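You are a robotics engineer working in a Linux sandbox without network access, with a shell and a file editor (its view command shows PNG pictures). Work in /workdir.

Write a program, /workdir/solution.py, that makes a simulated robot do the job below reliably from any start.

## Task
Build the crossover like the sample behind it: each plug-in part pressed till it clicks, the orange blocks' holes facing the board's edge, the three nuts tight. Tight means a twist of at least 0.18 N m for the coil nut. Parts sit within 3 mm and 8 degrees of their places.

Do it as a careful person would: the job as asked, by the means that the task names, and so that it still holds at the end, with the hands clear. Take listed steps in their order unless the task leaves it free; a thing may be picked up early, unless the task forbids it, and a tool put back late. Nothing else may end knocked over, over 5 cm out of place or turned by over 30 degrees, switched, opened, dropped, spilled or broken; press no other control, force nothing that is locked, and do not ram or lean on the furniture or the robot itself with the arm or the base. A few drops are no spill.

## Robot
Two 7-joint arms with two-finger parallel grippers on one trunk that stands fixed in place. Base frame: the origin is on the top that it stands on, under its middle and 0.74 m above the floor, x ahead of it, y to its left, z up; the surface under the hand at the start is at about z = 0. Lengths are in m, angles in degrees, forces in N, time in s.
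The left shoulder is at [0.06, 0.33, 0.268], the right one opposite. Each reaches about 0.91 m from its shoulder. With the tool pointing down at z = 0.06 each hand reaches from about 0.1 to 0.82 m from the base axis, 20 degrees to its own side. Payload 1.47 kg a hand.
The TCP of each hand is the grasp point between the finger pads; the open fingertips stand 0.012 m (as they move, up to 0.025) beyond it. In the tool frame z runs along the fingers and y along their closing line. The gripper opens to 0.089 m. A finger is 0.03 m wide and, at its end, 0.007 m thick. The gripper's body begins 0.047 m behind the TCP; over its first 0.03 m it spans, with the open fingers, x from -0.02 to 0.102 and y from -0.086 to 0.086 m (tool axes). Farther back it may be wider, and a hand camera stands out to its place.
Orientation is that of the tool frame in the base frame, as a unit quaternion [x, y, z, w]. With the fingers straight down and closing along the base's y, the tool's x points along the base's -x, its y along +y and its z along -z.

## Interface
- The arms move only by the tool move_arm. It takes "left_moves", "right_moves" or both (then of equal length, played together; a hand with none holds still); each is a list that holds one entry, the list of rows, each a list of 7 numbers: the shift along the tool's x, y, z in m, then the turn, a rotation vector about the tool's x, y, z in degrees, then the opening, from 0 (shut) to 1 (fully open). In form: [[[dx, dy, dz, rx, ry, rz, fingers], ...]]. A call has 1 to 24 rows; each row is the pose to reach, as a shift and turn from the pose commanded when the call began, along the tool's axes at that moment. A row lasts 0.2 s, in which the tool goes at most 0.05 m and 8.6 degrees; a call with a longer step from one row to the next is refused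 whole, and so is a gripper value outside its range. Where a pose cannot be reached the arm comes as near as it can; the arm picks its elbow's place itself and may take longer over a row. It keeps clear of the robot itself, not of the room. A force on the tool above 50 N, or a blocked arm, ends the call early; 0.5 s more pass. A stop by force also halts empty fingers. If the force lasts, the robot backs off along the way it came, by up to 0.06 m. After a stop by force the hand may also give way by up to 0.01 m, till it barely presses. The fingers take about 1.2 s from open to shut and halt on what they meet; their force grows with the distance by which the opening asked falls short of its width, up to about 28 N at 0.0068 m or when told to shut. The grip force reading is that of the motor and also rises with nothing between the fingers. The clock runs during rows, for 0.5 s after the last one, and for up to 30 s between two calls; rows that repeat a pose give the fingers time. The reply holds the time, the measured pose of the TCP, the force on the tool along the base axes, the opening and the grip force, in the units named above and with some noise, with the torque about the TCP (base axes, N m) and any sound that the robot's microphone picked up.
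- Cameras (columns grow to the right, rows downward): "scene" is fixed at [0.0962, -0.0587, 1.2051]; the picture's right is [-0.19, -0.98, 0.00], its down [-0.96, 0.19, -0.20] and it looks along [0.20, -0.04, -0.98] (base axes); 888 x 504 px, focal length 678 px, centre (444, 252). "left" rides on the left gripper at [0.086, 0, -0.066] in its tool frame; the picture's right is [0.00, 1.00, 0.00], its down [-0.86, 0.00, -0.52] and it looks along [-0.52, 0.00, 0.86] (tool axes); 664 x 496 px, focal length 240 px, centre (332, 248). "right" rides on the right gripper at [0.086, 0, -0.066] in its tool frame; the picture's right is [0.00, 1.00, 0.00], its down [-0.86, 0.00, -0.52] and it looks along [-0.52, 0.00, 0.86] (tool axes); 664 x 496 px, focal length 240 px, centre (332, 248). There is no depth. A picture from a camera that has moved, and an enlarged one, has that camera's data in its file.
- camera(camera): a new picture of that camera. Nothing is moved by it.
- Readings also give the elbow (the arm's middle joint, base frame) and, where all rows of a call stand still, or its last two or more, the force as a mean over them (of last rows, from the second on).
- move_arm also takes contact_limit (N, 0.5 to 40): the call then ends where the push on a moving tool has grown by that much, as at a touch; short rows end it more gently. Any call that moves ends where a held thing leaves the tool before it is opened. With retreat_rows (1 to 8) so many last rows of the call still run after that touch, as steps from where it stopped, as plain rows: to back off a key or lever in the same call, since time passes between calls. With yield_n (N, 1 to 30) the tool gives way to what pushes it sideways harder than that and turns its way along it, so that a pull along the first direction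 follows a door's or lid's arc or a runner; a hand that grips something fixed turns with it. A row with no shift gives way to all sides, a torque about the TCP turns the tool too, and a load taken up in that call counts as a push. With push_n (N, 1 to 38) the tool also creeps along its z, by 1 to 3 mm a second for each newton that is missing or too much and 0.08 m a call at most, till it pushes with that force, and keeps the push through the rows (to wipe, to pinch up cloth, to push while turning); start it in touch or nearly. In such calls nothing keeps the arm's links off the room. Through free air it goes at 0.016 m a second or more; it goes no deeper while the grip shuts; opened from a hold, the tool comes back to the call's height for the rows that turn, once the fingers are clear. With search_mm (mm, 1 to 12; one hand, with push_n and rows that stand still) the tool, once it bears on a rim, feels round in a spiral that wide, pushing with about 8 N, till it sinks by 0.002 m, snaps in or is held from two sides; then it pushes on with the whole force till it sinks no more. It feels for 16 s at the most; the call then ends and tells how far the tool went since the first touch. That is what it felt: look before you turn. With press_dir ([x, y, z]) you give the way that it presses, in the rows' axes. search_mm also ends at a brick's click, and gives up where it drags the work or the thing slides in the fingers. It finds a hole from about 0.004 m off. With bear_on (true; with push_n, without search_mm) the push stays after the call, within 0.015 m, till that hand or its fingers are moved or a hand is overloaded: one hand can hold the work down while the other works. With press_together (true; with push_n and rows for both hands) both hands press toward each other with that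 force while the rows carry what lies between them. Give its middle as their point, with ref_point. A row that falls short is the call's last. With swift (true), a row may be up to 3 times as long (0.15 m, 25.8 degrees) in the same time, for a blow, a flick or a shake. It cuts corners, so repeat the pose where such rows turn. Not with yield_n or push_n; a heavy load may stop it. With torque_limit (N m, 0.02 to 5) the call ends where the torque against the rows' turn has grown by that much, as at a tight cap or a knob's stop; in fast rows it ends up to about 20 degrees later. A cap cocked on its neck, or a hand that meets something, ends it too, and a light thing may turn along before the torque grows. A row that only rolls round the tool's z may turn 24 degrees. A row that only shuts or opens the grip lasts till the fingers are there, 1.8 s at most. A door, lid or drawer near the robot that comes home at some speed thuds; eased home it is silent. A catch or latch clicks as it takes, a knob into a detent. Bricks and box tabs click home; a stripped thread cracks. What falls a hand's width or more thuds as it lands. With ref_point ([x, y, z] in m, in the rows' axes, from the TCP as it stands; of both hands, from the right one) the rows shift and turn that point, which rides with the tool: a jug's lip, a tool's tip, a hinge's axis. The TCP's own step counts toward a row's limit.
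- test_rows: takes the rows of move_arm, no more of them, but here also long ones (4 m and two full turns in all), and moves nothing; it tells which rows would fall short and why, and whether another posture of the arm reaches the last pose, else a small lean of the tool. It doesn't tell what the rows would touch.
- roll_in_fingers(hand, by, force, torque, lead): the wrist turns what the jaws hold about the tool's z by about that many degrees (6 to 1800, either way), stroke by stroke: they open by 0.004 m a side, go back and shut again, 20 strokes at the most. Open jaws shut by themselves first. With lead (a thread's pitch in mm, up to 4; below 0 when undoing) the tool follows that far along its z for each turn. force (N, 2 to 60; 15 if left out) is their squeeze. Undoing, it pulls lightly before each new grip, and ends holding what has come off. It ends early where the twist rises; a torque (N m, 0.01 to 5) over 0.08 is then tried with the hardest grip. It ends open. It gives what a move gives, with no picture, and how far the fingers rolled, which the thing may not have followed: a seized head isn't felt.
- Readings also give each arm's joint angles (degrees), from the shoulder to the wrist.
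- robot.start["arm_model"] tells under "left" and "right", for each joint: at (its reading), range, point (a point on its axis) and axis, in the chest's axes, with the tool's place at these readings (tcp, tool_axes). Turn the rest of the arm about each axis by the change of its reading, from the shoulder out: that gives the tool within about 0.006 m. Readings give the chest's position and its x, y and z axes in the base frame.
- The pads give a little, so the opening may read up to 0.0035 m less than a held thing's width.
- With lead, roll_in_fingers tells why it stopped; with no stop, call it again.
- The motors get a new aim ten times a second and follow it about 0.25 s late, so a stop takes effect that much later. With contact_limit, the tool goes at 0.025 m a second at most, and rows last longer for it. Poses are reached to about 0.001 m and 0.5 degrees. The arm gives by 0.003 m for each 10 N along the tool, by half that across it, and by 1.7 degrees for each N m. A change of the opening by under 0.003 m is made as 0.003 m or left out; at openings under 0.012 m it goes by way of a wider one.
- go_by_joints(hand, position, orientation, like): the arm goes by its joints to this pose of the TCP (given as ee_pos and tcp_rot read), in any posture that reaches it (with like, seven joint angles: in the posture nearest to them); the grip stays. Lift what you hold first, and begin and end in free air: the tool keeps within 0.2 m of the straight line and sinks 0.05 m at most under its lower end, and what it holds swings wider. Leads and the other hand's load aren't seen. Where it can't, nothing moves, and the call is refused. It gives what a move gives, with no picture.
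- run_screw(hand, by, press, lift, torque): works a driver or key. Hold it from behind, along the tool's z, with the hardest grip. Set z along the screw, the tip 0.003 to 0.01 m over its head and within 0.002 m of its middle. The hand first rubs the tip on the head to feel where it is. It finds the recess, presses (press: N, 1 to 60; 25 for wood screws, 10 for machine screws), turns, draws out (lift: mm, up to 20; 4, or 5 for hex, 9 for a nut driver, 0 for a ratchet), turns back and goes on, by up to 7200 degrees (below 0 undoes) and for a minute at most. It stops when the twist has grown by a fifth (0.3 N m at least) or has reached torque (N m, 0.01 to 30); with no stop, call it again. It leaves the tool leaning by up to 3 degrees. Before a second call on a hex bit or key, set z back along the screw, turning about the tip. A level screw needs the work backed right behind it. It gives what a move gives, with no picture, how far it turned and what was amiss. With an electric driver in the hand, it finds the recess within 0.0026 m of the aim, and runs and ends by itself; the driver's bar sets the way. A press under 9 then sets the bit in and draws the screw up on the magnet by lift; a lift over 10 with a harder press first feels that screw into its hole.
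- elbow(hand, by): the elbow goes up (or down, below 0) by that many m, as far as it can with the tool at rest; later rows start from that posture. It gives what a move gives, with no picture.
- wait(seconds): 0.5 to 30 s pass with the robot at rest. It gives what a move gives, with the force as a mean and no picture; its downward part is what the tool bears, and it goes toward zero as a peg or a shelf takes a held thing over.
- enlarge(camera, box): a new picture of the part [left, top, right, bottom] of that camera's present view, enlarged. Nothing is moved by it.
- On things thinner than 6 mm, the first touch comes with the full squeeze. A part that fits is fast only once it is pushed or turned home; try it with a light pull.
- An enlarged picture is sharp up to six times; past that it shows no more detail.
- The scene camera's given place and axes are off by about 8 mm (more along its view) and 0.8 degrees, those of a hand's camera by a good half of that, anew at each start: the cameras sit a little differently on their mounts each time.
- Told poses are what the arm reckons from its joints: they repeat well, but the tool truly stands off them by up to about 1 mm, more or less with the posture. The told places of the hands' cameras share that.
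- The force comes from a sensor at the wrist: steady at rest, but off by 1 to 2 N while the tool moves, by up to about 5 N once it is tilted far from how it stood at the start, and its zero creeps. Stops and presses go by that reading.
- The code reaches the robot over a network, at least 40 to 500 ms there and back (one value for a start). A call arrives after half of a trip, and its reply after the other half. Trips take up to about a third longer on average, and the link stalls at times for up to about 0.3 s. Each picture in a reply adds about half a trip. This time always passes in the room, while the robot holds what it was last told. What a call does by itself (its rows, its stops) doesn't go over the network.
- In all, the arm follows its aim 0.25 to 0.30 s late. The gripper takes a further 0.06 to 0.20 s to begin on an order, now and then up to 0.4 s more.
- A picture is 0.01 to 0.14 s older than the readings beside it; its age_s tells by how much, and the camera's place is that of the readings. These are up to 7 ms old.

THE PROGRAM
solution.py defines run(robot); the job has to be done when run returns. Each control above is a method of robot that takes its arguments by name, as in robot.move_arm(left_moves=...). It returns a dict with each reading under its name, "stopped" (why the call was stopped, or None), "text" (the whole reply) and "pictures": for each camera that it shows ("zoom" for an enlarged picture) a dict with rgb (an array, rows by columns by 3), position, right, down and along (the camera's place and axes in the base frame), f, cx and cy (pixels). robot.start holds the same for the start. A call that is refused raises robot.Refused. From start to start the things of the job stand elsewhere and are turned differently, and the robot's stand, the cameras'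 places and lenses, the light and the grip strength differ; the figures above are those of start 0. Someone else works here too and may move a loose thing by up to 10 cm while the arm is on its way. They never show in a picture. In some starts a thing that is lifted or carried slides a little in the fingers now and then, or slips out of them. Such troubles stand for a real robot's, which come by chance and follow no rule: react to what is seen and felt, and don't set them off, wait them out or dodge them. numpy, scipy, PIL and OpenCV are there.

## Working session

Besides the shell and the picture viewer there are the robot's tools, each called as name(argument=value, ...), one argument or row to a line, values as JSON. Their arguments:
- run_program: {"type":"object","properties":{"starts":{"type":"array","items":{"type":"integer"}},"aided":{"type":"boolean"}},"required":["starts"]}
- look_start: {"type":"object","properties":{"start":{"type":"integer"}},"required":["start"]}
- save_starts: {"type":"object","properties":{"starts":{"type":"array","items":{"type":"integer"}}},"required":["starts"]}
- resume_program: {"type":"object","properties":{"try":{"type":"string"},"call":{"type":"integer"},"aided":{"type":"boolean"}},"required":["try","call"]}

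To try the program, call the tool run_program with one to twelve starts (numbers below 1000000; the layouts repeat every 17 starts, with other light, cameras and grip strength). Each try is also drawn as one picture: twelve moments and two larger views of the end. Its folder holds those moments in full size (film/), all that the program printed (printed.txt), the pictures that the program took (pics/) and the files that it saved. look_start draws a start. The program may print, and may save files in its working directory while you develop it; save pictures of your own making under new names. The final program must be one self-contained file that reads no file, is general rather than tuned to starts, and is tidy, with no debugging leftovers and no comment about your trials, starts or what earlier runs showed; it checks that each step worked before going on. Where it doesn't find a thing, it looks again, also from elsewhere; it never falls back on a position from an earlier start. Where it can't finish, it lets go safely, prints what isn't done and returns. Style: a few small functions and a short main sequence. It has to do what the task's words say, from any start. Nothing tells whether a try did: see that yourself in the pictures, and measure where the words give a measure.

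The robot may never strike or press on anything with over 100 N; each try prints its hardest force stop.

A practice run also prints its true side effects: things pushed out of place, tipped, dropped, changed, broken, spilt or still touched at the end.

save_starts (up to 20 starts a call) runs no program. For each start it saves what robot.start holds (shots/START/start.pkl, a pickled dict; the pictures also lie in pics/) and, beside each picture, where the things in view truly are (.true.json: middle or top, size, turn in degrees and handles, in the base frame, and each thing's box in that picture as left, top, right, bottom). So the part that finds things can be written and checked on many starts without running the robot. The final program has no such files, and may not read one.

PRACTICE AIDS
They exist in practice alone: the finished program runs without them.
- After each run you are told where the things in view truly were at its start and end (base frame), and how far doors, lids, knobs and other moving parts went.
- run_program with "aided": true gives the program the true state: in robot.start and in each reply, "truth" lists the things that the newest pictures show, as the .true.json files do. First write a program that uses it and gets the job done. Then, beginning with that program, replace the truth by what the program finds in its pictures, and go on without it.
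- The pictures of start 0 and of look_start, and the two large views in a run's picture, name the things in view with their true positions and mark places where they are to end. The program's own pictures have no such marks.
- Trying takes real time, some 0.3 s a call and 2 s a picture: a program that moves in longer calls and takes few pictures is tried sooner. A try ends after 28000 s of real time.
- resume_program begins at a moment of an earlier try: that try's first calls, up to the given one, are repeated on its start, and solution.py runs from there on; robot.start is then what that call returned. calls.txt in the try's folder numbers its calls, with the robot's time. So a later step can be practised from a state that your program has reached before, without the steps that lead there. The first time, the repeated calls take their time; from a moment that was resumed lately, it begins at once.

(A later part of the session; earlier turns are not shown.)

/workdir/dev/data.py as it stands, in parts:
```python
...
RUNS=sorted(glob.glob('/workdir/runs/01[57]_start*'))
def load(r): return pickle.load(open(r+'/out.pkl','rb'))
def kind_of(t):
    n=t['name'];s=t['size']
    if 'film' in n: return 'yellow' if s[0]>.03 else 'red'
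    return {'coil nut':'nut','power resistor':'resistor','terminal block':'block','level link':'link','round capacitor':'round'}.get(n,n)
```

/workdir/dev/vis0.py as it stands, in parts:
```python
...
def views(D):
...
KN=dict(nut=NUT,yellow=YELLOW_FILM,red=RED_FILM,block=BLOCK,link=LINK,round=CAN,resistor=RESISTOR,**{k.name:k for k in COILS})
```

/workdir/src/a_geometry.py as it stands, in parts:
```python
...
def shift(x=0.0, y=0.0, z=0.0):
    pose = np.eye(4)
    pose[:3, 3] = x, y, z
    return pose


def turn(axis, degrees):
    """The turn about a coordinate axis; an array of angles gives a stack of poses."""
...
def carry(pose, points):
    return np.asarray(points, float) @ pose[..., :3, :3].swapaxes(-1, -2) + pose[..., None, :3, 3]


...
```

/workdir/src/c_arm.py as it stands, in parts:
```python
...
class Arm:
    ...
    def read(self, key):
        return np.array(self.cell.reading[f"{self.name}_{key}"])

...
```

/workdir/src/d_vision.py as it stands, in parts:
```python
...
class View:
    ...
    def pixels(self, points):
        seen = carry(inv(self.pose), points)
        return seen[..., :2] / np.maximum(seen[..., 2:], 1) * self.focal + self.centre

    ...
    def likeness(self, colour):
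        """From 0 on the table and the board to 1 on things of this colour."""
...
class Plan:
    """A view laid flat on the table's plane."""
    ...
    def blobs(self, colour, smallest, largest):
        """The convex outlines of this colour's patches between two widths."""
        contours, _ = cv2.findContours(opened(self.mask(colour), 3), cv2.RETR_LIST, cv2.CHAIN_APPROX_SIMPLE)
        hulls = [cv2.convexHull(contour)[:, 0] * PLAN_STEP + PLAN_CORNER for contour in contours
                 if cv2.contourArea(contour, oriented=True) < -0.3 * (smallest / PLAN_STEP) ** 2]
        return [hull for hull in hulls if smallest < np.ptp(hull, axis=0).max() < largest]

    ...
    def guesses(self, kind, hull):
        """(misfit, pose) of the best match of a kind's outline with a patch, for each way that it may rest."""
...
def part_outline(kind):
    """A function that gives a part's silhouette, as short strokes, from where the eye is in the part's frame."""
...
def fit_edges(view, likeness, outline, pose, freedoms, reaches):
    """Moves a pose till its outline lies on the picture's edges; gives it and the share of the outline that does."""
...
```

```bash
cd /workdir; cat src/a_geometry.py src/b_parts.py
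```

```text
"""Assembles the loudspeaker crossover like the sample that stands behind it.

Lengths are in millimetres and angles in degrees; a pose is a 4x4 matrix in the base frame.
"""
from dataclasses import dataclass, field
from itertools import islice, product

import cv2
import numpy as np
from numpy.linalg import inv, norm
from scipy.optimize import least_squares
from scipy.spatial.transform import Rotation


class Trouble(Exception):
    """A step did not work out: look again and try anew."""


# ---------------------------------------------------------------- geometry

def shift(x=0.0, y=0.0, z=0.0):
    pose = np.eye(4)
    pose[:3, 3] = x, y, z
    return pose


def turn(axis, degrees):
    """The turn about a coordinate axis; an array of angles gives a stack of poses."""
    i, j = {"x": (1, 2), "y": (2, 0), "z": (0, 1)}[axis]
    angle = np.radians(degrees)
    pose = np.zeros(np.shape(angle) + (4, 4)) + np.eye(4)
    pose[..., i, i] = pose[..., j, j] = np.cos(angle)
    pose[..., j, i], pose[..., i, j] = np.sin(angle), -np.sin(angle)
    return pose


def pose_of(position, rotation):
    pose = shift(*position)
    pose[:3, :3] = rotation.as_matrix()
    return pose


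def nudge(six):
    """The pose for a shift and a rotation vector."""
    return pose_of(six[:3], Rotation.from_rotvec(six[3:], degrees=True))


def six_of(pose):
    return np.r_[pose[:3, 3], Rotation.from_matrix(pose[:3, :3]).as_rotvec(degrees=True)]


def carry(pose, points):
    return np.asarray(points, float) @ pose[..., :3, :3].swapaxes(-1, -2) + pose[..., None, :3, 3]


def bearing(y, x):
    return np.degrees(np.arctan2(y, x))


def apart(a, b):
    """The level distance between two poses."""
    return norm(a[:2, 3] - b[:2, 3])


def pointing(yaw, tilt):
    """Fingers down, then the hand leaned towards `yaw`; a positive tilt raises the camera's side."""
    return turn("z", yaw) @ turn("y", 180 + tilt)


def prism(pose, length, width, top, rounding=0.0):
    """An obstacle that stands on the table: an upright box with rounded corners."""
    return [*pose[:2, 3], *pose[:2, 0], length / 2 - rounding, width / 2 - rounding, rounding, top]


def gap_to_prisms(points, prisms):
    x, y, cos, sin, half_x, half_y, rounding, top = np.transpose(prisms)
    dx, dy = points[..., :1] - x, points[..., 1:2] - y
    along = np.maximum(abs(dx * cos + dy * sin) - half_x, 0)
    across = np.maximum(abs(dy * cos - dx * sin) - half_y, 0)
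    level = np.maximum(np.sqrt(along ** 2 + across ** 2) - rounding, 0)
    return np.sqrt((level ** 2 + np.maximum(points[..., 2:3] - top, 0) ** 2).min(-1))


def gap_between(balls, others):
    """The narrowest gap between two sets of balls (x, y, z, radius)."""
    offset = balls[..., :, None, :] - others[..., None, :, :] * [1, 1, 1, -1]
    return (norm(offset[..., :3], axis=-1) - offset[..., 3]).min((-1, -2))


def carry_balls(pose, balls):
    centres = carry(pose, balls[:, :3])
    return np.concatenate([centres, np.zeros(centres.shape[:-1] + (1,)) + balls[:, 3:]], -1)


# ---------------------------------------------------------------- the parts and their seats

HALF_TURN = turn("z", [0, 180])
ANY_TURN = turn("z", np.arange(0, 360, 30))


@dataclass(eq=False)
class Kind:
    """A kind of part. Its frame: x along its length, y through its thickness, z from foot to top."""
    name: str
    colour: str
    size: tuple
    alike: np.ndarray  # the turns that leave it as it was
    marks: tuple = ()  # print, screws or holes: (middle, size, share of ink)
    rims: tuple = ()  # a round part's circles: (radius, height above its middle)

    def __post_init__(self):
        self.size = np.array(self.size, float)
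        if self.rims:
            circle = turn("z", np.arange(0, 360, 7.5))[:, :3, 0]
            self.corners = np.vstack([radius * circle + [0, 0, z] for radius, z in self.rims])
        else:
            bevelled = self.size / 2 - 0.6 * (1 - np.eye(3))
            self.corners = np.vstack([bevelled * signs for signs in product((-1, 1), repeat=3)])

    def extent(self, direction):
        """How far the part reaches from its middle along a direction in its own frame."""
        return (self.corners @ direction).max()

    def resting(self, x, y, turned):
        """Its pose on the table."""
        return shift(x, y, self.extent(-turned[2, :3])) @ turned

    def same_way(self, a, b):
        return np.einsum("ij,nij->n", a[:3, :3], (b @ self.alike)[:, :3, :3]).max() > 2.8

    def obstacle(self, pose):
        """The prism that holds the part."""
        level = pose[:2, np.argmin(abs(pose[2, :3]))]
        frame = shift(*pose[:3, 3]) @ turn("z", bearing(level[1], level[0]))
        reach = abs(carry(inv(frame) @ pose, self.corners)).max(0)
        rounding = reach[:2].min() if self.rims and abs(pose[2, 2]) > 0.9 else 0
        return prism(frame, 2 * reach[0], 2 * reach[1], pose[2, 3] + reach[2], rounding)


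def printed(name, colour, size, text_height, text_size):
    marks = [((0, y, text_height), text_size, 0.25) for y in (-size[1] / 2, size[1] / 2)]
    return Kind(name, colour, size, HALF_TURN, marks)


def coil(name, width, height):
    return Kind(name, "coil", (width, width, height), np.r_[ANY_TURN, ANY_TURN @ turn("x", 180)],
                rims=[(width / 2, -height / 2), (width / 2, height / 2)])


BLOCK = Kind("terminal block", "orange", (24, 16, 22), turn("z", [0]),
             [((x, 1.5, 11), (4, 4, 0), 0.8) for x in (-5.5, 5.5)] + [((x, -8, 0), (4, 0, 5), 0.8) for x in (-5.5, 5.5)])
LINK = Kind("level link", "purple", (21, 13, 21), np.vstack([HALF_TURN @ turn("y", a) for a in (0, 90, 180, 270)]))
RESISTOR = printed("power resistor", "white", (48, 12, 19), 2.5, (34, 0, 4))
YELLOW_FILM = printed("yellow film capacitor", "yellow", (38, 18, 31), 8, (28, 0, 4))
RED_FILM = printed("red film capacitor", "red", (27, 14, 25), 6, (20, 0, 4))
CAN = Kind("round capacitor", "blue", (25, 25, 42), ANY_TURN, [((0, 0, 21), (11, 11, 0), 0.8)],
           [(11.7, -21), (12.5, -20), (12.5, 20), (11.7, 21)])
COILS = [coil("large coil", 58, 32), coil("medium coil", 48, 27), coil("small coil", 38, 22)]
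NUT = Kind("coil nut", "yellow", (26, 26, 17), ANY_TURN, rims=[(8, -8.5), (13, -2.5), (13, 8.5)])
KINDS = [BLOCK, LINK, RESISTOR, YELLOW_FILM, RED_FILM, CAN, *COILS, NUT]

# The board's frame: x from IN towards +3 dB, y towards the coils, z = 0 on its top face.
BOARD_SIZE, BOARD_TOP = (299.2, 189.5), 9.6
RIM_HEIGHT, RIM_WALL, SOCKET_PLAY = 6, 2.6, 0.6
LINK_SLOTS = [(42, -68), (80, -68), (118, -68)]
SOCKETS = ([(BLOCK, x, -70, 0) for x in (-122, -70, -18)] + [(LINK, x, y, 90) for x, y in LINK_SLOTS]
           + [(RESISTOR, 112, 10, 0), (RESISTOR, 112, -28, 0), (RED_FILM, 45, -12, 0), (YELLOW_FILM, -12, -12, 0),
              (CAN, -122, -12, 0), (CAN, -70, -12, 0)])
STUDS = list(zip(COILS, (-102, -8, 78), (55, 55, 55)))
STUD_OVER_COIL, NUT_DROP = 10.3, 4.3


@dataclass(eq=False)
class Seat:
    """A place on the board and the part that belongs there."""
    kind: Kind
    pose: np.ndarray  # of the seated part, in the board's frame
    entry: float  # how far above that the part meets the rim or the stud
    needs: "Seat" = None
    filled: bool = False
    done: bool = False
    tries: int = 0


@dataclass(eq=False)
class Part:
    """A loose part, as it was seen from `distance` away."""
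    kind: Kind
    pose: np.ndarray
    distance: float = 0
    tries: int = 0
    shunned: set = field(default_factory=set)


def make_seats(link_slot):
    seats = [Seat(kind, shift(x, y, kind.size[2] / 2) @ turn("z", yaw), RIM_HEIGHT)
             for kind, x, y, yaw in SOCKETS if kind is not LINK or (x, y) == link_slot]
    coils = [Seat(kind, shift(x, y, kind.size[2] / 2), kind.size[2] + STUD_OVER_COIL) for kind, x, y in STUDS]
    nuts = [Seat(NUT, seat.pose @ shift(z=(seat.kind.size[2] + NUT.size[2]) / 2), STUD_OVER_COIL, seat) for seat in coils]
    return seats + coils + nuts
```

```bash
cd /workdir; cat src/c_arm.py
```

```text
# ---------------------------------------------------------------- the arms

LINKS = [(0, 0, 0), (0, 0, 293), (52.5, 0, 0), (-77.5, 0, 342.5), (0, 0, 0), (-76, 0, 97), (0, 0, 150)]
LINK_BALLS = {
    1: [(0, 65, 0, 58), (0, 60, 70, 54), (0, 20, 135, 56), (0, 0, 195, 54)],
    2: [(0, 0, -50, 54), (35, 35, 0, 60)],
    3: [(0, -60, 0, 60), (-40, -65, 50, 56), (-77, -45, 95, 58), (-77, 0, 140, 52)],
    4: [(0, 0, -150, 50), (0, -45, -85, 36), (0, -62, -40, 40), (0, -45, 0, 48)],
    5: [(0, 0, 0, 46), (-50, 0, 0, 52), (-76, 0, 35, 48), (-76, 0, 80, 46)],
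}
SHOULDER_BALLS, WRIST_BALLS = 4, 7
BODY_BALLS = ([(x, y, -66, 21) for x in (-6, 17) for y in (-34, 0, 34)]
              + [(0, -17, -100, 40), (0, 17, -100, 40), (0, 0, -135, 44), (58, 0, -100, 20), (92, 0, -83, 25)]
              + [(-42, y, z, 18) for y in (-15, 15) for z in (-97, -112)])
FINGER_HALF_WIDTH = 16
FULL_OPENING = 89
PARKED = np.array([0, -14, 0, 74, 0, 120, 0.0])
JOINT_EFFORT = np.array([1, 1, 1, 1, 0.6, 0.6, 0.3])


def fingertips(opening):
    """How far the fingertips stand beyond the TCP."""
    return np.sqrt(55 ** 2 - (opening / 2 - 9) ** 2) - 29.7


def hand_balls(opening):
    finger = ([(x, 3.5, back, 3.5) for x in np.linspace(-13, 13, 5) for back in (3, 9)]
              + [(x, 6.5, back, 7) for x in (-10, 0, 10) for back in (17, 26, 35)]
              + [(0, 8, 46, 11), (0, 20, 60, 13), (0, 30, 74, 13)])
    return np.array([(x, side * (opening / 2 + out), fingertips(opening) - back, radius)
                     for side in (-1, 1) for x, out, back, radius in finger] + BODY_BALLS)


class Arm:
    """One arm: its kinematics, its shape, and moves that are checked against the bench."""

    def __init__(self, cell, name):
        self.cell, self.name = cell, name
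        model = cell.robot.start["arm_model"][name]
        self.shoulder = 1000 * (np.array(model["point"][0]) + cell.robot.start["chest position"])
        self.signs = np.where(np.arange(7) % 2, 1, np.sign(model["axis"][0][2]))
        self.limits = np.transpose(model["range"])
        self.mount = np.eye(4)
        self.load = np.empty((0, 4))

    def read(self, key):
        return np.array(self.cell.reading[f"{self.name}_{key}"])

    @property
    def tool(self):
        return pose_of(1000 * self.read("ee_pos"), Rotation.from_quat(self.read("tcp_rot")))

    @property
    def joints(self):
        return self.read("joint angles") * self.signs

    @property
    def opening(self):
        return 1000 * float(self.read("grip_width"))

    def frames(self, joints):
        """The seven joint frames and the tool's."""
        frame, frames = shift(*self.shoulder), []
        for j, link in enumerate(LINKS):
            frames.append(frame @ turn("zy"[j % 2], joints[..., j]))
            frame = frames[-1] @ shift(*link)
        return frames + [frame @ turn("z", 180)]

    def postures(self, tool):
        """Joint angles that reach a pose, solved in closed form for many angles of the last joint."""
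        q7 = np.repeat(np.arange(-162, 163, 3.0), 2)
        wrist = tool @ turn("z", 180 - q7) @ shift(*-np.add(LINKS[5], LINKS[6]))
        reach = np.einsum("nij,ni->nj", wrist[:, :3, :3], wrist[:, :3, 3] - self.shoulder)
        upper, fore = np.add(LINKS[1], LINKS[2]), np.array(LINKS[3])
        with np.errstate(invalid="ignore"):
            bend = np.arccos(((reach ** 2).sum(1) - upper @ upper - fore @ fore) / (2 * norm(upper) * norm(fore)))
            q4 = np.degrees(bend) + bearing(upper[0], upper[2]) - bearing(fore[0], fore[2])
            span = turn("y", -q4)[:, :3, :3] @ upper + fore
            q5 = np.degrees(np.arcsin(-reach[:, 1] / span[:, 0]))
        q5[1::2] = 180 - q5[1::2]
        q6 = bearing(span[:, 0] * np.cos(np.radians(q5)), span[:, 2]) - bearing(reach[:, 0], reach[:, 2])
        ball = wrist @ turn("y", -q6) @ turn("z", -q5) @ turn("y", -q4)
        q2 = bearing(np.hypot(ball[:, 0, 2], ball[:, 1, 2]), ball[:, 2, 2])
        joints = np.c_[bearing(ball[:, 1, 2], ball[:, 0, 2]), q2, bearing(ball[:, 2, 1], -ball[:, 2, 0]),
                       q4, q5, q6, q7]
        joints = np.r_[joints, joints * [1, -1, 1, 1, 1, 1, 1] + [180, 0, 180, 0, 0, 0, 0]]
        joints = (joints + 180) % 360 - 180
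        return joints[self.allowed(joints)]

    def slack(self, joints):
        return np.minimum(joints - self.limits[0], self.limits[1] - joints).min(-1)

    def allowed(self, joints):
        """Off the joints' ends, with the elbow bent, and the wrist not high over the shoulder."""
        shoulder, elbow = joints[..., 1], joints[..., 3]
        return (self.slack(joints) > 10) & (elbow > 38) & (elbow < 168) & ((shoulder > -35) | (elbow > 135))

    def strain(self, joints):
        """How awkward a posture is: twisted, near a joint's end or far from the present one."""
        return (0.5 * abs(joints[:, 2]) + 0.4 * abs(joints[:, 4]) + 3 * np.maximum(30 - self.slack(joints), 0)
                + 0.3 * abs(joints - self.joints) @ JOINT_EFFORT)

    def balls(self, joints, opening):
        """The links and the hand with its load as two sets of balls."""
        frames = self.frames(joints)
        mirror = np.array([1, self.signs[0], 1, 1])
        links = [carry_balls(frames[j], balls * mirror) for j, balls in LINK_BALLS.items()]
        return np.concatenate(links, -2), carry_balls(frames[7], np.r_[hand_balls(opening), self.load])

    def room(self, joints, opening, other_joints):
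        """The narrowest gap between the arm and anything else, for each posture."""
        links, hand = self.balls(joints, opening)
        other_links, other_hand = self.other.balls(other_joints, self.other.opening)
        moving = np.concatenate([links[:, SHOULDER_BALLS:], hand], 1)
        bulk = moving[:, moving[0, :, 3] > 10]
        return np.min([self.cell.gap(moving), gap_between(bulk, np.r_[other_links, other_hand[other_hand[:, 3] > 10]]),
                       gap_between(hand[:, hand[0, :, 3] > 5], links[:, :-WRIST_BALLS]) - 12], 0)

    @property
    def other(self):
        return next(arm for arm in self.cell.arms if arm is not self)

    def posture_for(self, tool, opening, margin, rise=0):
        """(strain, joints) of the easiest free posture `rise` above a pose from which it sinks onto that pose."""
        if self.cell.gap(carry_balls(tool, hand_balls(opening))) < margin:
            return None
        low, high = self.postures(tool), self.postures(shift(z=rise) @ tool)
        if not len(low) or not len(high):
            return None
        high = high[np.argsort(self.strain(high))[::2][:24]]
        change = abs(high[:, None] - low).max(-1)
        room = np.minimum(self.room(high, opening, PARKED), self.room(low[change.argmin(1)], opening, PARKED))
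        strain = self.strain(high) + 8 * np.maximum(margin + 6 - room, 0)
        strain[(room < margin) | (change.min(1) > 8 + rise / 3)] = np.inf
        return (strain.min(), high[strain.argmin()]) if np.isfinite(strain.min()) else None

    def way_is_free(self, start, goal):
        """Whether the straight way in joint space keeps a margin, which may shrink towards its ends."""
        way = np.linspace(start, goal, int(abs(goal - start) @ JOINT_EFFORT / 6) + 3)
        room = self.room(way, self.opening, self.other.joints)
        gone = np.r_[0, np.cumsum(norm(np.diff(self.frames(way)[7][:, :3, 3], axis=0), axis=1))]
        near_end = [min(room[i], 0) + 0.5 * max(room[i], 0) + 0.1 * abs(gone - gone[i]) for i in (0, -1)]
        return (room >= np.minimum(np.min(near_end, 0), 18) - 0.1).all()

    def route(self, goal, direct):
        """Postures that lead to the goal, found by growing a tree from either end."""
        if direct and self.way_is_free(self.joints, goal):
            return [goal]
        trees, middle = ([[self.joints]], [[goal]]), (self.joints + goal) / 2
        for spread in np.linspace(5, 70, 150):
            centre = middle + (self.cell.random.random() - 0.5) * (goal - self.joints) * min(spread / 20, 1)
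            via = centre + spread * (self.cell.random.normal(size=7) * 0.6 - [0, 0.4, 0, 0.3, 0, 0, 0])
            if not self.allowed(via) or self.room(via[None], self.opening, self.other.joints) < 25:
                continue
            ways = [min(tree, key=lambda way: abs(way[-1] - via) @ JOINT_EFFORT) for tree in trees]
            free = [self.way_is_free(way[-1], via) for way in ways]
            if all(free):
                return ways[0][1:] + [via] + ways[1][::-1]
            if any(free):
                trees[free.index(True)].append(ways[free.index(True)] + [via])
        raise Trouble("found no free way for the arm")

    def swing(self, goal):
        """One straight move in joint space, halved while the tool would stray far from a line."""
        path = self.frames(np.linspace(self.joints, goal, 15))[7][:, :3, 3]
        if (norm(path - np.linspace(path[0], path[-1], 15), axis=1).max() > 150
                or path[:, 2].min() < min(path[0, 2], path[-1, 2]) - 35):
            self.swing((self.joints + goal) / 2)
            return self.swing(goal)
        tool = self.frames(goal)[7]
        reply = self.cell.call("go_by_joints", hand=self.name, position=(tool[:3, 3] / 1000).tolist(),
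                               orientation=Rotation.from_matrix(tool[:3, :3]).as_quat().tolist(),
                               like=(goal * self.signs).tolist())
        if reply["stopped"]:
            raise Trouble(reply["stopped"])

    def travel(self, goal):
        for attempt in range(4):
            try:
                for joints in self.route(goal, direct=not attempt):
                    self.swing(joints)
                return
            except self.cell.robot.Refused:
                continue
        raise Trouble("the arm refused every way")

    def park(self):
        if abs(self.joints - PARKED)[:6].max() > 12:
            self.travel(PARKED)

    def go(self, joints):
        self.other.park()
        self.travel(joints)

    def slide(self, target, opening, step=30, **options):
        """A short straight move; an opening of 0 holds on with the full grip."""
        move = six_of(inv(self.tool) @ target)
        count = int(max(norm(move[:3]) / step, norm(move[3:]) / 6)) + 1
        return self.rows([move * (k + 1) / count for k in range(count)], opening, **options)

    def rows(self, moves, opening, **options):
        rows = [[*(move[:3] / 1000), *move[3:], min(opening / FULL_OPENING, 1)] for move in moves]
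        return self.cell.call("move_arm", **{f"{self.name}_moves": [np.array(rows).tolist()]}, **options)

    def grip(self, opening):
        return self.rows([np.zeros(6)] * 2, opening)
```

```bash
cd /workdir; cat src/d_vision.py; cat dev/vis0.py dev/data.py
```

```text
# ---------------------------------------------------------------- vision

CAMERA_MOUNT = shift(86, 0, -66) @ turn("y", -31.2) @ turn("z", 90)
HUES = {"red": (-2, 10), "orange": (20, 12), "yellow": (47, 14), "green": (150, 35), "blue": (226, 16),
        "purple": (268, 24), "white": (45, 0), "coil": (45, 0)}
PLAN_CORNER, PLAN_STEP, PLAN_SHAPE = np.array([-200, -1000]), 1.5, (1340, 740)
COMPASS = turn("z", np.arange(0, 360, 15))[:, :2, 0]
RESTS = [np.eye(4), turn("x", 90), turn("y", 90)]
FLIPS = [np.eye(4), turn("x", 180), turn("y", 180), turn("z", 180)]
ON_TABLE, ANY_WAY = np.eye(6)[[0, 1, 5]], np.eye(6)


def disc(diameter):
    return cv2.getStructuringElement(cv2.MORPH_ELLIPSE, (int(diameter) | 1,) * 2)


def opened(mask, diameter):
    return cv2.morphologyEx(mask.astype(np.uint8), cv2.MORPH_OPEN, disc(diameter))


def sample_at(image, pixels):
    pixels = np.float32(pixels)
    return cv2.remap(np.float32(image), pixels[..., 0], pixels[..., 1], cv2.INTER_LINEAR, borderValue=(np.nan,) * 3)


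def chroma(rgb):
    """Hue and saturation as one complex number."""
    return (rgb @ np.exp(2j * np.pi / 3 * np.arange(3)).astype(np.complex64)) / (rgb.max(-1) + 0.08)


class View:
    """A picture from a hand's camera, with the table's grey as its white."""

    def __init__(self, arm, picture):
        self.arm, self.raw, self.focal = arm, picture["rgb"], picture["f"]
        self.centre = np.array([picture["cx"], picture["cy"]]) - 0.5
        axes = np.transpose([picture["right"], picture["down"], picture["along"]])
        self.told = pose_of(1000 * np.array(picture["position"]), Rotation.from_matrix(axes))
        self.balls = np.vstack([part for each in arm.cell.arms for part in each.balls(each.joints, each.opening)]
                               + [FIXED_BALLS])

    @property
    def pose(self):
        return self.told @ self.arm.mount

    @property
    def eye(self):
        return self.pose[:3, 3]

    @property
    def rgb(self):
        return cv2.GaussianBlur(np.float32(self.raw / self.arm.white), (0, 0), 0.7)

    def pixels(self, points):
        seen = carry(inv(self.pose), points)
        return seen[..., :2] / np.maximum(seen[..., 2:], 1) * self.focal + self.centre

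    def dropped(self, points, z=0.0):
        """Where the lines of sight through these points meet a level."""
        return self.eye[:2] + (points - self.eye)[..., :2] * (self.eye[2] - z) / (self.eye[2] - points[..., 2:])

    def unhidden(self):
        """The pixels that the robot itself does not cover."""
        mask = np.ones(self.raw.shape[:2], np.uint8)
        mask[int(self.centre[1] + 0.74 * self.focal):] = 0
        for ball in self.balls:
            ray = ball[:3] - self.eye
            if ray @ self.pose[:3, 2] > 1.3 * ball[3] + 20 and (ball[3] < 15 or norm(ray) > 130):
                across = np.linalg.svd(ray[None])[2][1:]
                ring = self.pixels(ball[:3] + (1.1 * ball[3] + 1) * COMPASS @ across)
                cv2.fillConvexPoly(mask, np.int32(ring), 0)
        return mask

    def likeness(self, colour):
        """From 0 on the table and the board to 1 on things of this colour."""
        if colour == "green":
            green = self.rgb @ np.float32([-1, 1, 0])
            return green / np.percentile(green, 97)
        tint = (chroma(self.rgb) * np.exp(-1j * np.radians(HUES[colour][0]))).real
        if HUES[colour][1]:
            return np.clip(tint / 0.35, 0, 1)
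        return np.clip(cv2.GaussianBlur(tint, (0, 0), 1.2) / 0.11, -1, 1.3)


class Plan:
    """A view laid flat on the table's plane."""

    def __init__(self, view):
        self.view = view
        grid = shift(*PLAN_CORNER) @ np.diag([PLAN_STEP, PLAN_STEP, 1, 1])
        lens = np.array([[view.focal, 0, view.centre[0]], [0, view.focal, view.centre[1]], [0, 0, 1]])
        warp = lens @ (inv(view.pose) @ grid)[:3, [0, 1, 3]]
        self.rgb, unhidden = [cv2.warpPerspective(image, warp, PLAN_SHAPE[::-1], flags=cv2.INTER_LINEAR | cv2.WARP_INVERSE_MAP)
                              for image in (view.rgb, np.float32(view.unhidden()))]
        y, x = np.ogrid[:PLAN_SHAPE[0], :PLAN_SHAPE[1]]
        spot = self.cells(view.eye[:2])
        near = np.hypot(x - spot[0], y - spot[1]) * PLAN_STEP < 1.9 * view.eye[2]
        self.seen = (unhidden > 0.99) & near & (warp[2, 0] * x + warp[2, 1] * y + warp[2, 2] > 0)
        self.chroma = chroma(self.rgb)
        self.grey = self.seen & (abs(self.chroma) < 0.16)
        warmth = (self.chroma * np.exp(-1j * np.radians(HUES["white"][0]))).real
        usual = cv2.medianBlur(np.uint8(128 + 500 * np.where(self.grey, warmth, 0)), 75) / 500 - 0.256
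        self.pale = self.seen & (cv2.blur(warmth, (3, 3)) - usual > 0.045) & (abs(self.chroma) < 0.3)
        self.table = self.grey & ~self.pale & (self.rgb[..., 1] > 0.55)

    @staticmethod
    def cells(points):
        return (points - PLAN_CORNER) / PLAN_STEP

    def mask(self, colour):
        if colour == "white":
            return self.pale
        if colour == "coil":
            return self.pale | self.mask("orange") | self.mask("yellow")
        hue, spread = HUES[colour]
        off = np.angle(self.chroma * np.exp(-1j * np.radians(hue)), deg=True)
        return self.seen & (abs(off) < spread) & (abs(self.chroma) > (0.15 if colour == "green" else 0.27))

    def blobs(self, colour, smallest, largest):
        """The convex outlines of this colour's patches between two widths."""
        contours, _ = cv2.findContours(opened(self.mask(colour), 3), cv2.RETR_LIST, cv2.CHAIN_APPROX_SIMPLE)
        hulls = [cv2.convexHull(contour)[:, 0] * PLAN_STEP + PLAN_CORNER for contour in contours
                 if cv2.contourArea(contour, oriented=True) < -0.3 * (smallest / PLAN_STEP) ** 2]
        return [hull for hull in hulls if smallest < np.ptp(hull, axis=0).max() < largest]

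    def share(self, mask, points):
        return np.nan_to_num(sample_at(mask[..., None].view(np.uint8), self.cells(points)[None])).mean()

    def parts(self):
        """The loose parts that show whole, with the table around them."""
        found = []
        for colour in {kind.colour for kind in KINDS}:
            for hull in self.blobs(colour, 12, 130):
                middle, reach = hull.mean(0), (hull @ COMPASS.T).argmax(0)
                ring = hull[reach] + 6 * COMPASS
                if self.share(self.grey, ring) < 0.45 or self.share(self.seen, ring) < 0.8:
                    continue
                if colour == "coil" and self.share(self.pale, (hull[reach] + middle) / 2) < 0.4:
                    continue
                misfit, kind, pose = min(((misfit, kind, pose) for kind in KINDS if kind.colour == colour
                                          for misfit, pose in self.guesses(kind, hull)), key=lambda guess: guess[0])
                distance = norm(self.view.eye - pose[:3, 3])
                if misfit < 1 + distance / 300:
                    found.append((Part(kind, pose, distance), hull, misfit))
        return [(part, hull) for part, hull, misfit in found if not any(
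            other.kind in COILS and other is not part and apart(part.pose, other.pose) < other.kind.size[0] / 2 + 5
            for other, _, _ in found)]

    def guesses(self, kind, hull):
        """(misfit, pose) of the best match of a kind's outline with a patch, for each way that it may rest."""
        ray = np.r_[hull.mean(0), 0] - self.view.eye
        for rest in RESTS[:2 if kind.rims else 3]:
            pose = kind.resting(0, 0, rest)
            spot = self.view.eye + ray * (1 - pose[2, 3] / self.view.eye[2])
            poses = shift(*spot[:2]) @ turn("z", np.arange(0, 180, 6)) @ pose
            miss = (hull @ COMPASS.T).max(0) - (self.view.dropped(carry(poses, kind.corners)) @ COMPASS.T).max(1)
            offset = miss @ COMPASS * 2 / len(COMPASS)
            miss -= offset @ COMPASS.T + np.clip(miss.mean(1, keepdims=True), -1.5, 0.5)
            misfit = np.sqrt((miss ** 2).mean(1))
            best = misfit.argmin()
            yield misfit[best], shift(*offset[best] * (1 - pose[2, 3] / self.view.eye[2])) @ poses[best]

    def link_slot(self):
        """The slot that the sample's link is in, judged from the row of blocks beside it, and that row's frame."""
        blocks, links = [[self.view.dropped(np.r_[cv2.minAreaRect(np.float32(hull))[0], 0], SAMPLE_ROW_HEIGHT)
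                          for hull in self.blobs(colour, 12, 80)] for colour in ("orange", "purple")]
        for first, last, link in product(blocks, blocks, links):
            length = norm(last - first)
            if 88 < length < 122 and min(norm(block - (first + last) / 2) for block in blocks) < 7:
                row = shift(*first) @ turn("z", bearing(*(last - first)[::-1]))
                along, across, _ = carry(inv(row), [[*link, 0]])[0] * 104 / length
                for slot in LINK_SLOTS:
                    if abs(along - 122 - slot[0]) < 14 and abs(across) < 15:
                        return slot, row @ shift(122)
        return None


def part_outline(kind):
    """A function that gives a part's silhouette, as short strokes, from where the eye is in the part's frame."""
    def strokes(eye):
        sight = kind.corners - eye
        across = np.linalg.svd(eye[None])[2][1:]
        across[1] *= np.sign(np.cross(*across) @ -eye)
        flat = np.float32(sight @ across.T / (sight @ -eye)[:, None] * (eye @ eye))
        order = cv2.convexHull(flat, returnPoints=False)[:, 0]
        order = np.r_[order, order[0]]
        run = np.r_[0, np.cumsum(norm(np.diff(flat[order], axis=0), axis=1))]
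        stops = np.linspace(0, run[-1] - 0.1, 90)[:, None] + [0, 0.1]
        return np.stack([np.interp(stops, run, axis) for axis in kind.corners[order].T], -1)
    return strokes


def board_outline(eye):
    """The board's edge, sockets and printed rings as strokes that all have green on the same side."""
    def loop(place, half, is_round, green_inside, low, high, raised_inside):
        if is_round:
            outward = COMPASS
            points = outward * half[0]
        else:
            steps = np.linspace(-0.7, 0.7, 6 if half[0] < 50 else 40)
            outward = np.repeat(COMPASS[::6], len(steps), 0)
            points = (outward + np.tile(steps, 4)[:, None] * outward[:, ::-1]) * half
        points, outward = points @ place[:2, :2].T + place[:2, 3], outward @ place[:2, :2].T
        wall_shows = (((eye[:2] - points) * outward).sum(1) > 0) == raised_inside
        start = np.c_[points, np.where(wall_shows, low, high)]
        return np.stack([start, start + np.c_[outward[:, ::-1] * [0.1, -0.1], 0 * wall_shows] * (1 if green_inside else -1)], 1)

    loops = [loop(np.eye(4), np.divide(BOARD_SIZE, 2), False, True, -1.6, 0, True)]
    for kind, x, y, yaw in SOCKETS:
        place, half = shift(x, y) @ turn("z", yaw), kind.size[:2] / 2 + SOCKET_PLAY
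        loops += [loop(place, half, kind.rims, True, 0, RIM_HEIGHT, False),
                  loop(place, half + RIM_WALL, kind.rims, False, 0, RIM_HEIGHT, True)]
    for kind, x, y in STUDS:
        loops += [loop(shift(x, y), kind.size / 2 + out, True, out < 2, 0, 0, True) for out in (1.1, 2.3)]
    return np.vstack(loops)


def fit_edges(view, likeness, outline, pose, freedoms, reaches):
    """Moves a pose till its outline lies on the picture's edges; gives it and the share of the outline that does."""
    for reach in reaches:
        strokes = outline((inv(pose) @ view.pose)[:3, 3])
        start, end = view.pixels(carry(pose, strokes)).swapaxes(0, 1)
        normal = (end - start)[:, ::-1] * [1, -1] / (norm(end - start, axis=1, keepdims=True) + 1e-9)
        scale = view.focal / norm(pose[:3, 3] - view.eye)
        blur = max(1, 0.4 * scale)
        steps = np.arange(-1, 1.001, blur / 3 / (reach * scale + 2 * blur)) * (reach * scale + 2 * blur)
        profile = sample_at(likeness, start[:, None] + normal[:, None] * steps[:, None])
        shown = np.isfinite(profile).all(1)
        fall = np.nan_to_num(profile[:, :-6] - profile[:, 6:])
        peak = fall.argmax(1)
        weight = np.maximum(fall - 0.6 * fall.max(1, keepdims=True), 0) * (abs(np.arange(fall.shape[1]) - peak[:, None]) < 6)
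        target = start + normal * (weight @ steps[3:-3] / (weight.sum(1) + 1e-9))[:, None]
        use = shown & (fall.max(1) > 0.2)
        if use.sum() < 20:
            return pose, 0.0

        def moved(amounts):
            centre = shift(*pose[:3, 3])
            return centre @ nudge(amounts @ freedoms) @ inv(centre) @ pose

        def misses(amounts):
            off = view.pixels(carry(moved(amounts), strokes[use, 0])) - target[use]
            return np.r_[(off * normal[use]).sum(1) / scale, 0.02 * amounts]

        fit = least_squares(misses, np.zeros(len(freedoms)), loss="cauchy", f_scale=max(reach / 4, 0.3), max_nfev=12)
        pose = moved(fit.x)
    return pose, np.exp(-(fit.fun[:use.sum()] / max(0.6, 1 / scale)) ** 2).sum() / shown.sum()


def marks_agree(view, kind, pose):
    """Above zero where the marks that should show on a part so placed do show, below zero where they don't."""
    rgb, likeness, score = view.rgb, view.likeness(kind.colour), 0.0
    spread = np.random.default_rng(0).uniform(-0.5, 0.5, (1, 400, 3))
    for middle, size, share in kind.marks:
        flat = np.equal(size, 0)
        sight = (inv(pose) @ view.pose)[:3, 3] - middle
        if sight @ (flat * np.sign(middle)) > 0.22 * norm(sight):
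            mark = view.pixels(carry(pose, middle + spread * size))
            face = view.pixels(carry(pose, np.where(flat, middle, 0.7 * spread * kind.size)))
            ink = sample_at(rgb, mark).max(-1) < 0.72 * np.percentile(sample_at(rgb, face).max(-1), 70)
            if kind.colour != "white":
                ink |= sample_at(likeness, mark) < 0.55
            score += np.clip(2.5 * ink.mean() / share - 1, -1, 1)
    return score


import sys,time;sys.path.insert(0,'/workdir/dev')
from data import *
for f in 'a_geometry b_parts c_arm d_vision'.split(): exec(compile(open(f'/workdir/src/{f}.py').read(),f,'exec'))
np.set_printoptions(precision=2,suppress=True,linewidth=200)
SAMPLE_ROW_HEIGHT=45
FIXED_BALLS=np.array([(60,y,z,r) for y in(-330,330) for z,r in((40,44),(90,46),(140,46),(190,50),(240,55),(275,55))]+[(0,0,30,50),(0,0,90,45)],float)
class O: pass
def cellof(D):
    c=O();c.robot=O();c.robot.start=D['start'];c.reading=D['start'];c.arms=[Arm(c,n) for n in('left','right')]
    for a in c.arms: a.white=np.ones(3)*128
    return c
def views(D):
    c=cellof(D);V=[]
    for d in D['shots']:
        c.reading=d['reading'];arm=c.arms[d['hand']=='right'];v=View(arm,d['pic']);v.tag=d['tag'];v.zoom=View(arm,d['zoom']) if 'zoom' in d else None
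        if not hasattr(arm,'wb'):
            for _ in range(2):
                p=Plan(v);m=p.grey&(abs(np.arange(PLAN_SHAPE[1])*1.5-200-300)<200)&(abs(np.arange(PLAN_SHAPE[0])*1.5-1000)<350)[:,None]
                arm.white=arm.white*np.median(p.rgb[m],0)
            arm.wb=1
        V.append(v)
    T={}
    for d in D['shots']:
        tr=d['truth'];tr=tr['things'] if isinstance(tr,dict) else tr
        for t in tr or []: T[(t['name'],tuple(np.round(np.array(t['centre'])/.02)))]=t
    return V,list(T.values())
KN=dict(nut=NUT,yellow=YELLOW_FILM,red=RED_FILM,block=BLOCK,link=LINK,round=CAN,resistor=RESISTOR,**{k.name:k for k in COILS})
import pickle,glob,numpy as np
RUNS=sorted(glob.glob('/workdir/runs/01[57]_start*'))
def load(r): return pickle.load(open(r+'/out.pkl','rb'))
def kind_of(t):
    n=t['name'];s=t['size']
    if 'film' in n: return 'yellow' if s[0]>.03 else 'red'
    return {'coil nut':'nut','power resistor':'resistor','terminal block':'block','level link':'link','round capacitor':'round'}.get(n,n)
```

```bash
cd /workdir; cat dev/collect.py dev/mock.py dev/t10.py dev/sheet.py dev/tile.py; nproc; free -g
```

```text
import pickle,time
exec(open('/workdir/src/a_geometry.py').read()); exec(open('/workdir/src/c_arm.py').read())
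LOG=open('log.txt','a')
def log(*a): print(*a,file=LOG,flush=True)
CAMERA=shift(86,0,-66)@turn('y',-31.22)@turn('z',90)
class Cell:
    def __init__(s,robot):
        s.robot=robot;s.reading=robot.start;s.random=np.random.default_rng(0);s.truth={};s.note(robot.start)
        s.arms=[Arm(s,n) for n in('left','right')]
        s.ylim=[max(560,a.balls(a.joints,89)[1][:,1].max()+60,) for a in s.arms[:1]]+[-900]
        s.pr=[prism(shift(),110,110,100,55),prism(shift(-15),180,64,190),prism(shift(),50,50,2000,25),prism(shift(700),440,2000,260),prism(shift(1240),1000,3000,2000),prism(shift(0,s.ylim[0]+500),3000,1000,2000)]
        for y in(-330,330): s.pr+=[prism(shift(60,y),100,100,320,50),prism(shift(60,y),128,128,14,64)]
        s.pr+=[prism(shift(300),600,2000,62)]
    def note(s,r):
        T=r.get('truth',[])
        if isinstance(T,dict): T=T['things']
        for t in T: s.truth[(t['name'],tuple(t['centre']))]=t
    def call(s,n,**k):
        t=time.time();r=getattr(s.robot,n)(**k)
        if 'clock' in r: s.reading=r
        s.note(r)
        if n=='go_by_joints': log(n,r['clock'],round(time.time()-t,1),np.round(k['like']),np.round(np.array(r[k['hand']+'_joint angles'])-k['like']),r['stopped'])
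        return r
    def gap(s,b): return (np.minimum(gap_to_prisms(b,s.pr),b[...,2])-b[...,3]).min(-1)
def view(c,arm,p,dist,tilts,yaws=range(0,360,45)):
    for tilt in tilts:
        o=[]
        for yaw in yaws:
            T=shift(*p)@pointing(yaw,tilt)@shift(-86,0,66);T=T@shift(*(-dist*CAMERA[:3,2]))
            r=arm.posture_for(T,89,8)
            if r:
                ray=np.linspace(p,(T@CAMERA)[:3,3],12)[2:-2]
                if gap_to_prisms(ray,c.pr[:3]+c.pr[6:10]).min()>10: o.append(r)
        if o:
            try: arm.go(min(o,key=lambda r:r[0])[1])
            except Trouble as e: log('trouble',e);return False
            return True
    log('no view',p);return False
def run(robot):
    c=Cell(robot);out=[]
    def shot(arm,tag,zoom=None):
        r=c.call('camera',camera=arm.name);p=r['pictures'][arm.name]
        rec=dict(tag=tag,hand=arm.name,reading={k:v for k,v in c.reading.items() if k not in('pictures','truth')},pic=p,truth=r.get('truth'))
        if zoom is not None:
            d=np.array(zoom)/1e3-p['position'];z=d@p['along'];u=p['cx']+p['f']*d@p['right']/z;v=p['cy']+p['f']*d@p['down']/z;h=p['f']*0.065/z
            rec['zoom']=c.call('enlarge',camera=arm.name,box=[int(u-h),int(v-h*.75),int(u+h),int(v+h*.75)])['pictures']['zoom']
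        out.append(rec)
    for arm in c.arms:
        s=1 if arm.name=='left' else -1
        if view(c,arm,(270,s*100,0),430,(25,10)): shot(arm,'over')
        b=[t for t in c.truth.values() if 'board' in t['name']][0];B=np.array(b['centre'])*1e3;B[2]=10
        for yaw in (0,90,180,270):
            if view(c,arm,B,230,(10,25,0),(yaw-20,yaw,yaw+20)): shot(arm,'board')
        for p in((170,s*520,0),(470,s*480,0),(500,B[1],60),(150,s*150,0)):
            if view(c,arm,p,380,(15,0,-15,30)): shot(arm,'survey')
        seen=[]
        for t in list(c.truth.values())[::-1]:
            P=np.array(t['centre'])*1e3
            if 'board' in t['name'] or (P[1]-B[1])*s<0 or any(norm(P-q)<5 for q in seen): continue
            seen.append(P)
            if view(c,arm,P,200,(0,15,-15,30)): shot(arm,t,P)
    pickle.dump(dict(shots=out,start={k:v for k,v in robot.start.items()}),open('out.pkl','wb'))
import pickle,json,numpy as np,sys
sys.path.insert(0,'/workdir/dev')
from kin import Kin
from scipy.spatial.transform import Rotation as Rot
def truth(s):
    T={}
    for c in ['scene','left','right']:
        for t in json.load(open(f'/workdir/shots/{s}/pics/000_{c}.true.json'))['things']: T[(t['name'],tuple(t['centre']))]=t
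    return list(T.values())
class Mock:
    class Refused(Exception): pass
    def __init__(s,k):
        s.start=pickle.load(open(f'/workdir/shots/{k}/start.pkl','rb'));s.start['truth']=truth(k);s.r=dict(s.start);s.n=0;s.deg=0
    def go_by_joints(s,hand,position,orientation,like):
        s.n+=1;s.deg+=abs(np.array(like)-s.r[hand+'_joint angles']).max()
        s.r=dict(s.r);s.r.update({hand+'_ee_pos':position,hand+'_tcp_rot':orientation,hand+'_joint angles':like});return s.r
    def camera(s,camera): return s.r
    def enlarge(s,camera,box): return {'pictures':{'zoom':None}}
exec(open('/workdir/dev/vis0.py').read())
for r in RUNS:
    V,T=views(load(r));hits=np.zeros(len(T),int);fp=[];slots=[];t0=time.time();close=[]
    P=np.array([t['centre'] for t in T])*1e3
    for i,v in enumerate(V):
        p=Plan(v);got=[]
        for part,hull in p.parts():
            d=norm(P[:,:2]-part.pose[:2,3],axis=1);j=d.argmin()
            if d[j]<22 and KN.get(kind_of(T[j])) is part.kind:
                hits[j]+=v.zoom is None;got.append(kind_of(T[j]) if v.zoom and norm(P[j]-np.array(v.tag['centre'])*1e3)<5 else '')
            else: fp.append((i,part.kind.name,*part.pose[:2,3].round(),kind_of(T[j]) if d[j]<22 else ''))
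        if v.zoom and not any(got): close.append((i,kind_of(v.tag)))
        s=p.link_slot()
        if s: slots.append(s[0][0])
    print(r[-2:],round((time.time()-t0)/len(V),2),'low',[(kind_of(t),int(h)) for t,h in zip(T,hits) if h<2 and kind_of(t) in KN],'closemiss',close,'slots',slots)
    print('   FP',[(a,b,int(c),int(d),e) for a,b,c,d,e in fp])
import pickle,sys,cv2,numpy as np
# sheet.py run what cols scale
D=pickle.load(open(f'/workdir/runs/{sys.argv[1]}/out.pkl','rb'))['shots'];what=sys.argv[2];cols=int(sys.argv[3]);sc=float(sys.argv[4])
ims=[]
for i,d in enumerate(D):
    if ('zoom' in d)!=(what=='zoom'): continue
    a=cv2.resize(d['zoom' if what=='zoom' else 'pic']['rgb'][...,::-1],(int(664*sc),int(496*sc)),interpolation=cv2.INTER_AREA);cv2.putText(a,str(i),(3,14),0,.5,(0,255,255),1);ims.append(a)
while len(ims)%cols: ims.append(ims[0]*0)
cv2.imwrite('/workdir/view/a.png',np.vstack([np.hstack(ims[i:i+cols]) for i in range(0,len(ims),cols)]))
import sys,cv2,numpy as np
# usage: tile.py out cols scale files...
out,cols,scale=sys.argv[1],int(sys.argv[2]),float(sys.argv[3])
ims=[]
for f in sys.argv[4:]:
    a=cv2.imread(f); a=cv2.resize(a,(int(664*scale),int(496*scale)) if a.shape[1]!=888 else (int(664*scale),int(664*scale*504/888)),interpolation=cv2.INTER_AREA)
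    b=np.zeros((int(496*scale),int(664*scale),3),np.uint8); b[:a.shape[0],:a.shape[1]]=a
    cv2.putText(b,f.split('/')[-1][:-4],(3,14),0,0.45,(0,255,255),1); ims.append(b)
while len(ims)%cols: ims.append(ims[0]*0)
cv2.imwrite(out,np.vstack([np.hstack(ims[i:i+cols]) for i in range(0,len(ims),cols)]))
2
               total        used        free      shared  buff/cache   available
Mem:               3           0           3           0           0           3
Swap:              0           0           0
```

View /workdir/start0/pics/000_scene.png

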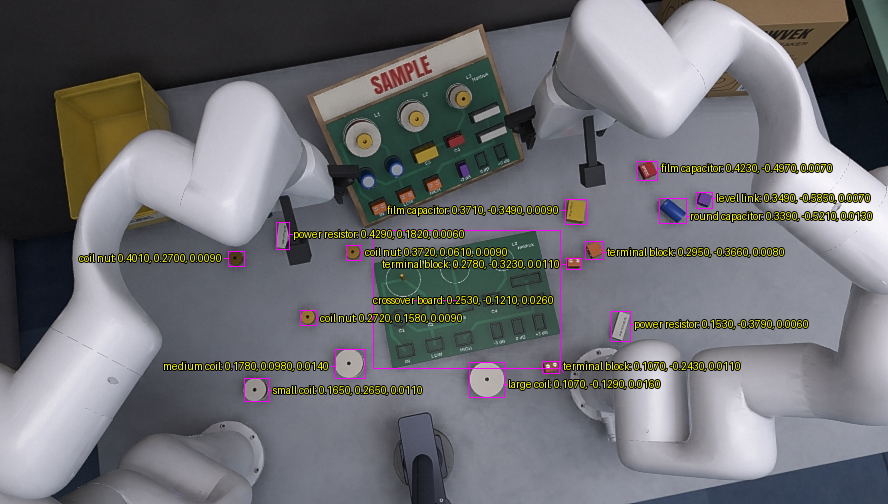

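```bash
cd /workdir; python dev/sheet.py 017_start19 zoom 5 0.45
```

```text
(no output)
```

View /workdir/view/a.png

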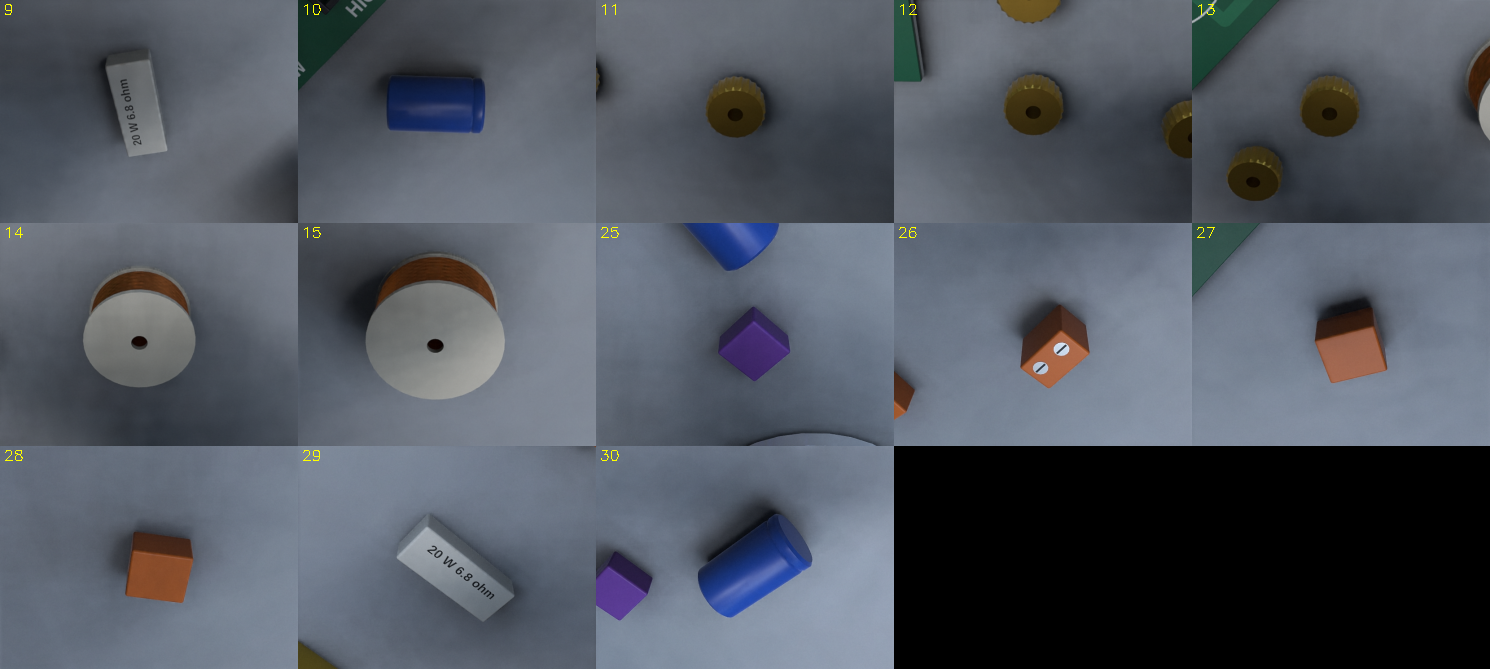

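```bash
cd /workdir; cat > dev/t11.py <<'E'
exec(open('/workdir/dev/vis0.py').read())
def draw(v,kind,pose,txt=''):
    a=np.ascontiguousarray(v.raw[...,::-1])
    st=part_outline(kind)((inv(pose)@v.pose)[:3,3])
    for p in v.pixels(carry(pose,st[:,0])): cv2.circle(a,tuple(np.int32(p*16)),16,(0,255,0),-1,cv2.LINE_AA,4)
    c=v.pixels(pose[:3,3][None])[0];h=int(v.focal*38/norm(v.eye-pose[:3,3]))
    a=cv2.getRectSubPix(a,(2*h,2*h),tuple(map(float,c)));a=cv2.resize(a,(210,210),interpolation=cv2.INTER_AREA)
    cv2.putText(a,txt,(3,12),0,.42,(0,255,255),1);return a
def sheet(ims,cols=7):
    while len(ims)%cols: ims.append(ims[0]*0)
    cv2.imwrite('/workdir/view/a.png',np.vstack([np.hstack(ims[i:i+cols]) for i in range(0,len(ims),cols)]))
if __name__=='__main__':
  ims=[]
  for r in RUNS:
    V,T=views(load(r))
    for i,v in enumerate(V):
        if not v.zoom or kind_of(v.tag) not in sys.argv[1].split(','): continue
        kind=KN[kind_of(v.tag)];P=np.array(v.tag['centre'])*1e3;p=Plan(v)
        hs=p.blobs(kind.colour,12,130)
        if not hs: print(r[-2:],i,'no blob');continue
        hull=min(hs,key=lambda h:norm(h.mean(0)-P[:2]))
        if norm(hull.mean(0)-P[:2])>40: print(r[-2:],i,'far blob');continue
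        like=v.zoom.likeness(kind.colour);res=[];t=time.time()
        for mis,pose in p.guesses(kind,hull):
            for yaw in (0,90):
                q=shift(*pose[:3,3])@turn('z',yaw)@shift(*-pose[:3,3])@pose
                res.append(fit_edges(v.zoom,like,part_outline(kind),q,ON_TABLE,(5,2.5,1.2)))
        res.sort(key=lambda r:-r[1]);pose=res[0][0]
        ims.append(draw(v.zoom,kind,pose,f'{r[-2:]}/{i} {res[0][1]:.2f} {res[1][1]:.2f} dz{pose[2,3]-P[2]:.0f} {norm(pose[:2,3]-P[:2]):.1f}'))
  print(time.time()-t);sheet(ims[:28])
E
python dev/t11.py resistor,yellow,red
```

```text
0.10512471199035645
```

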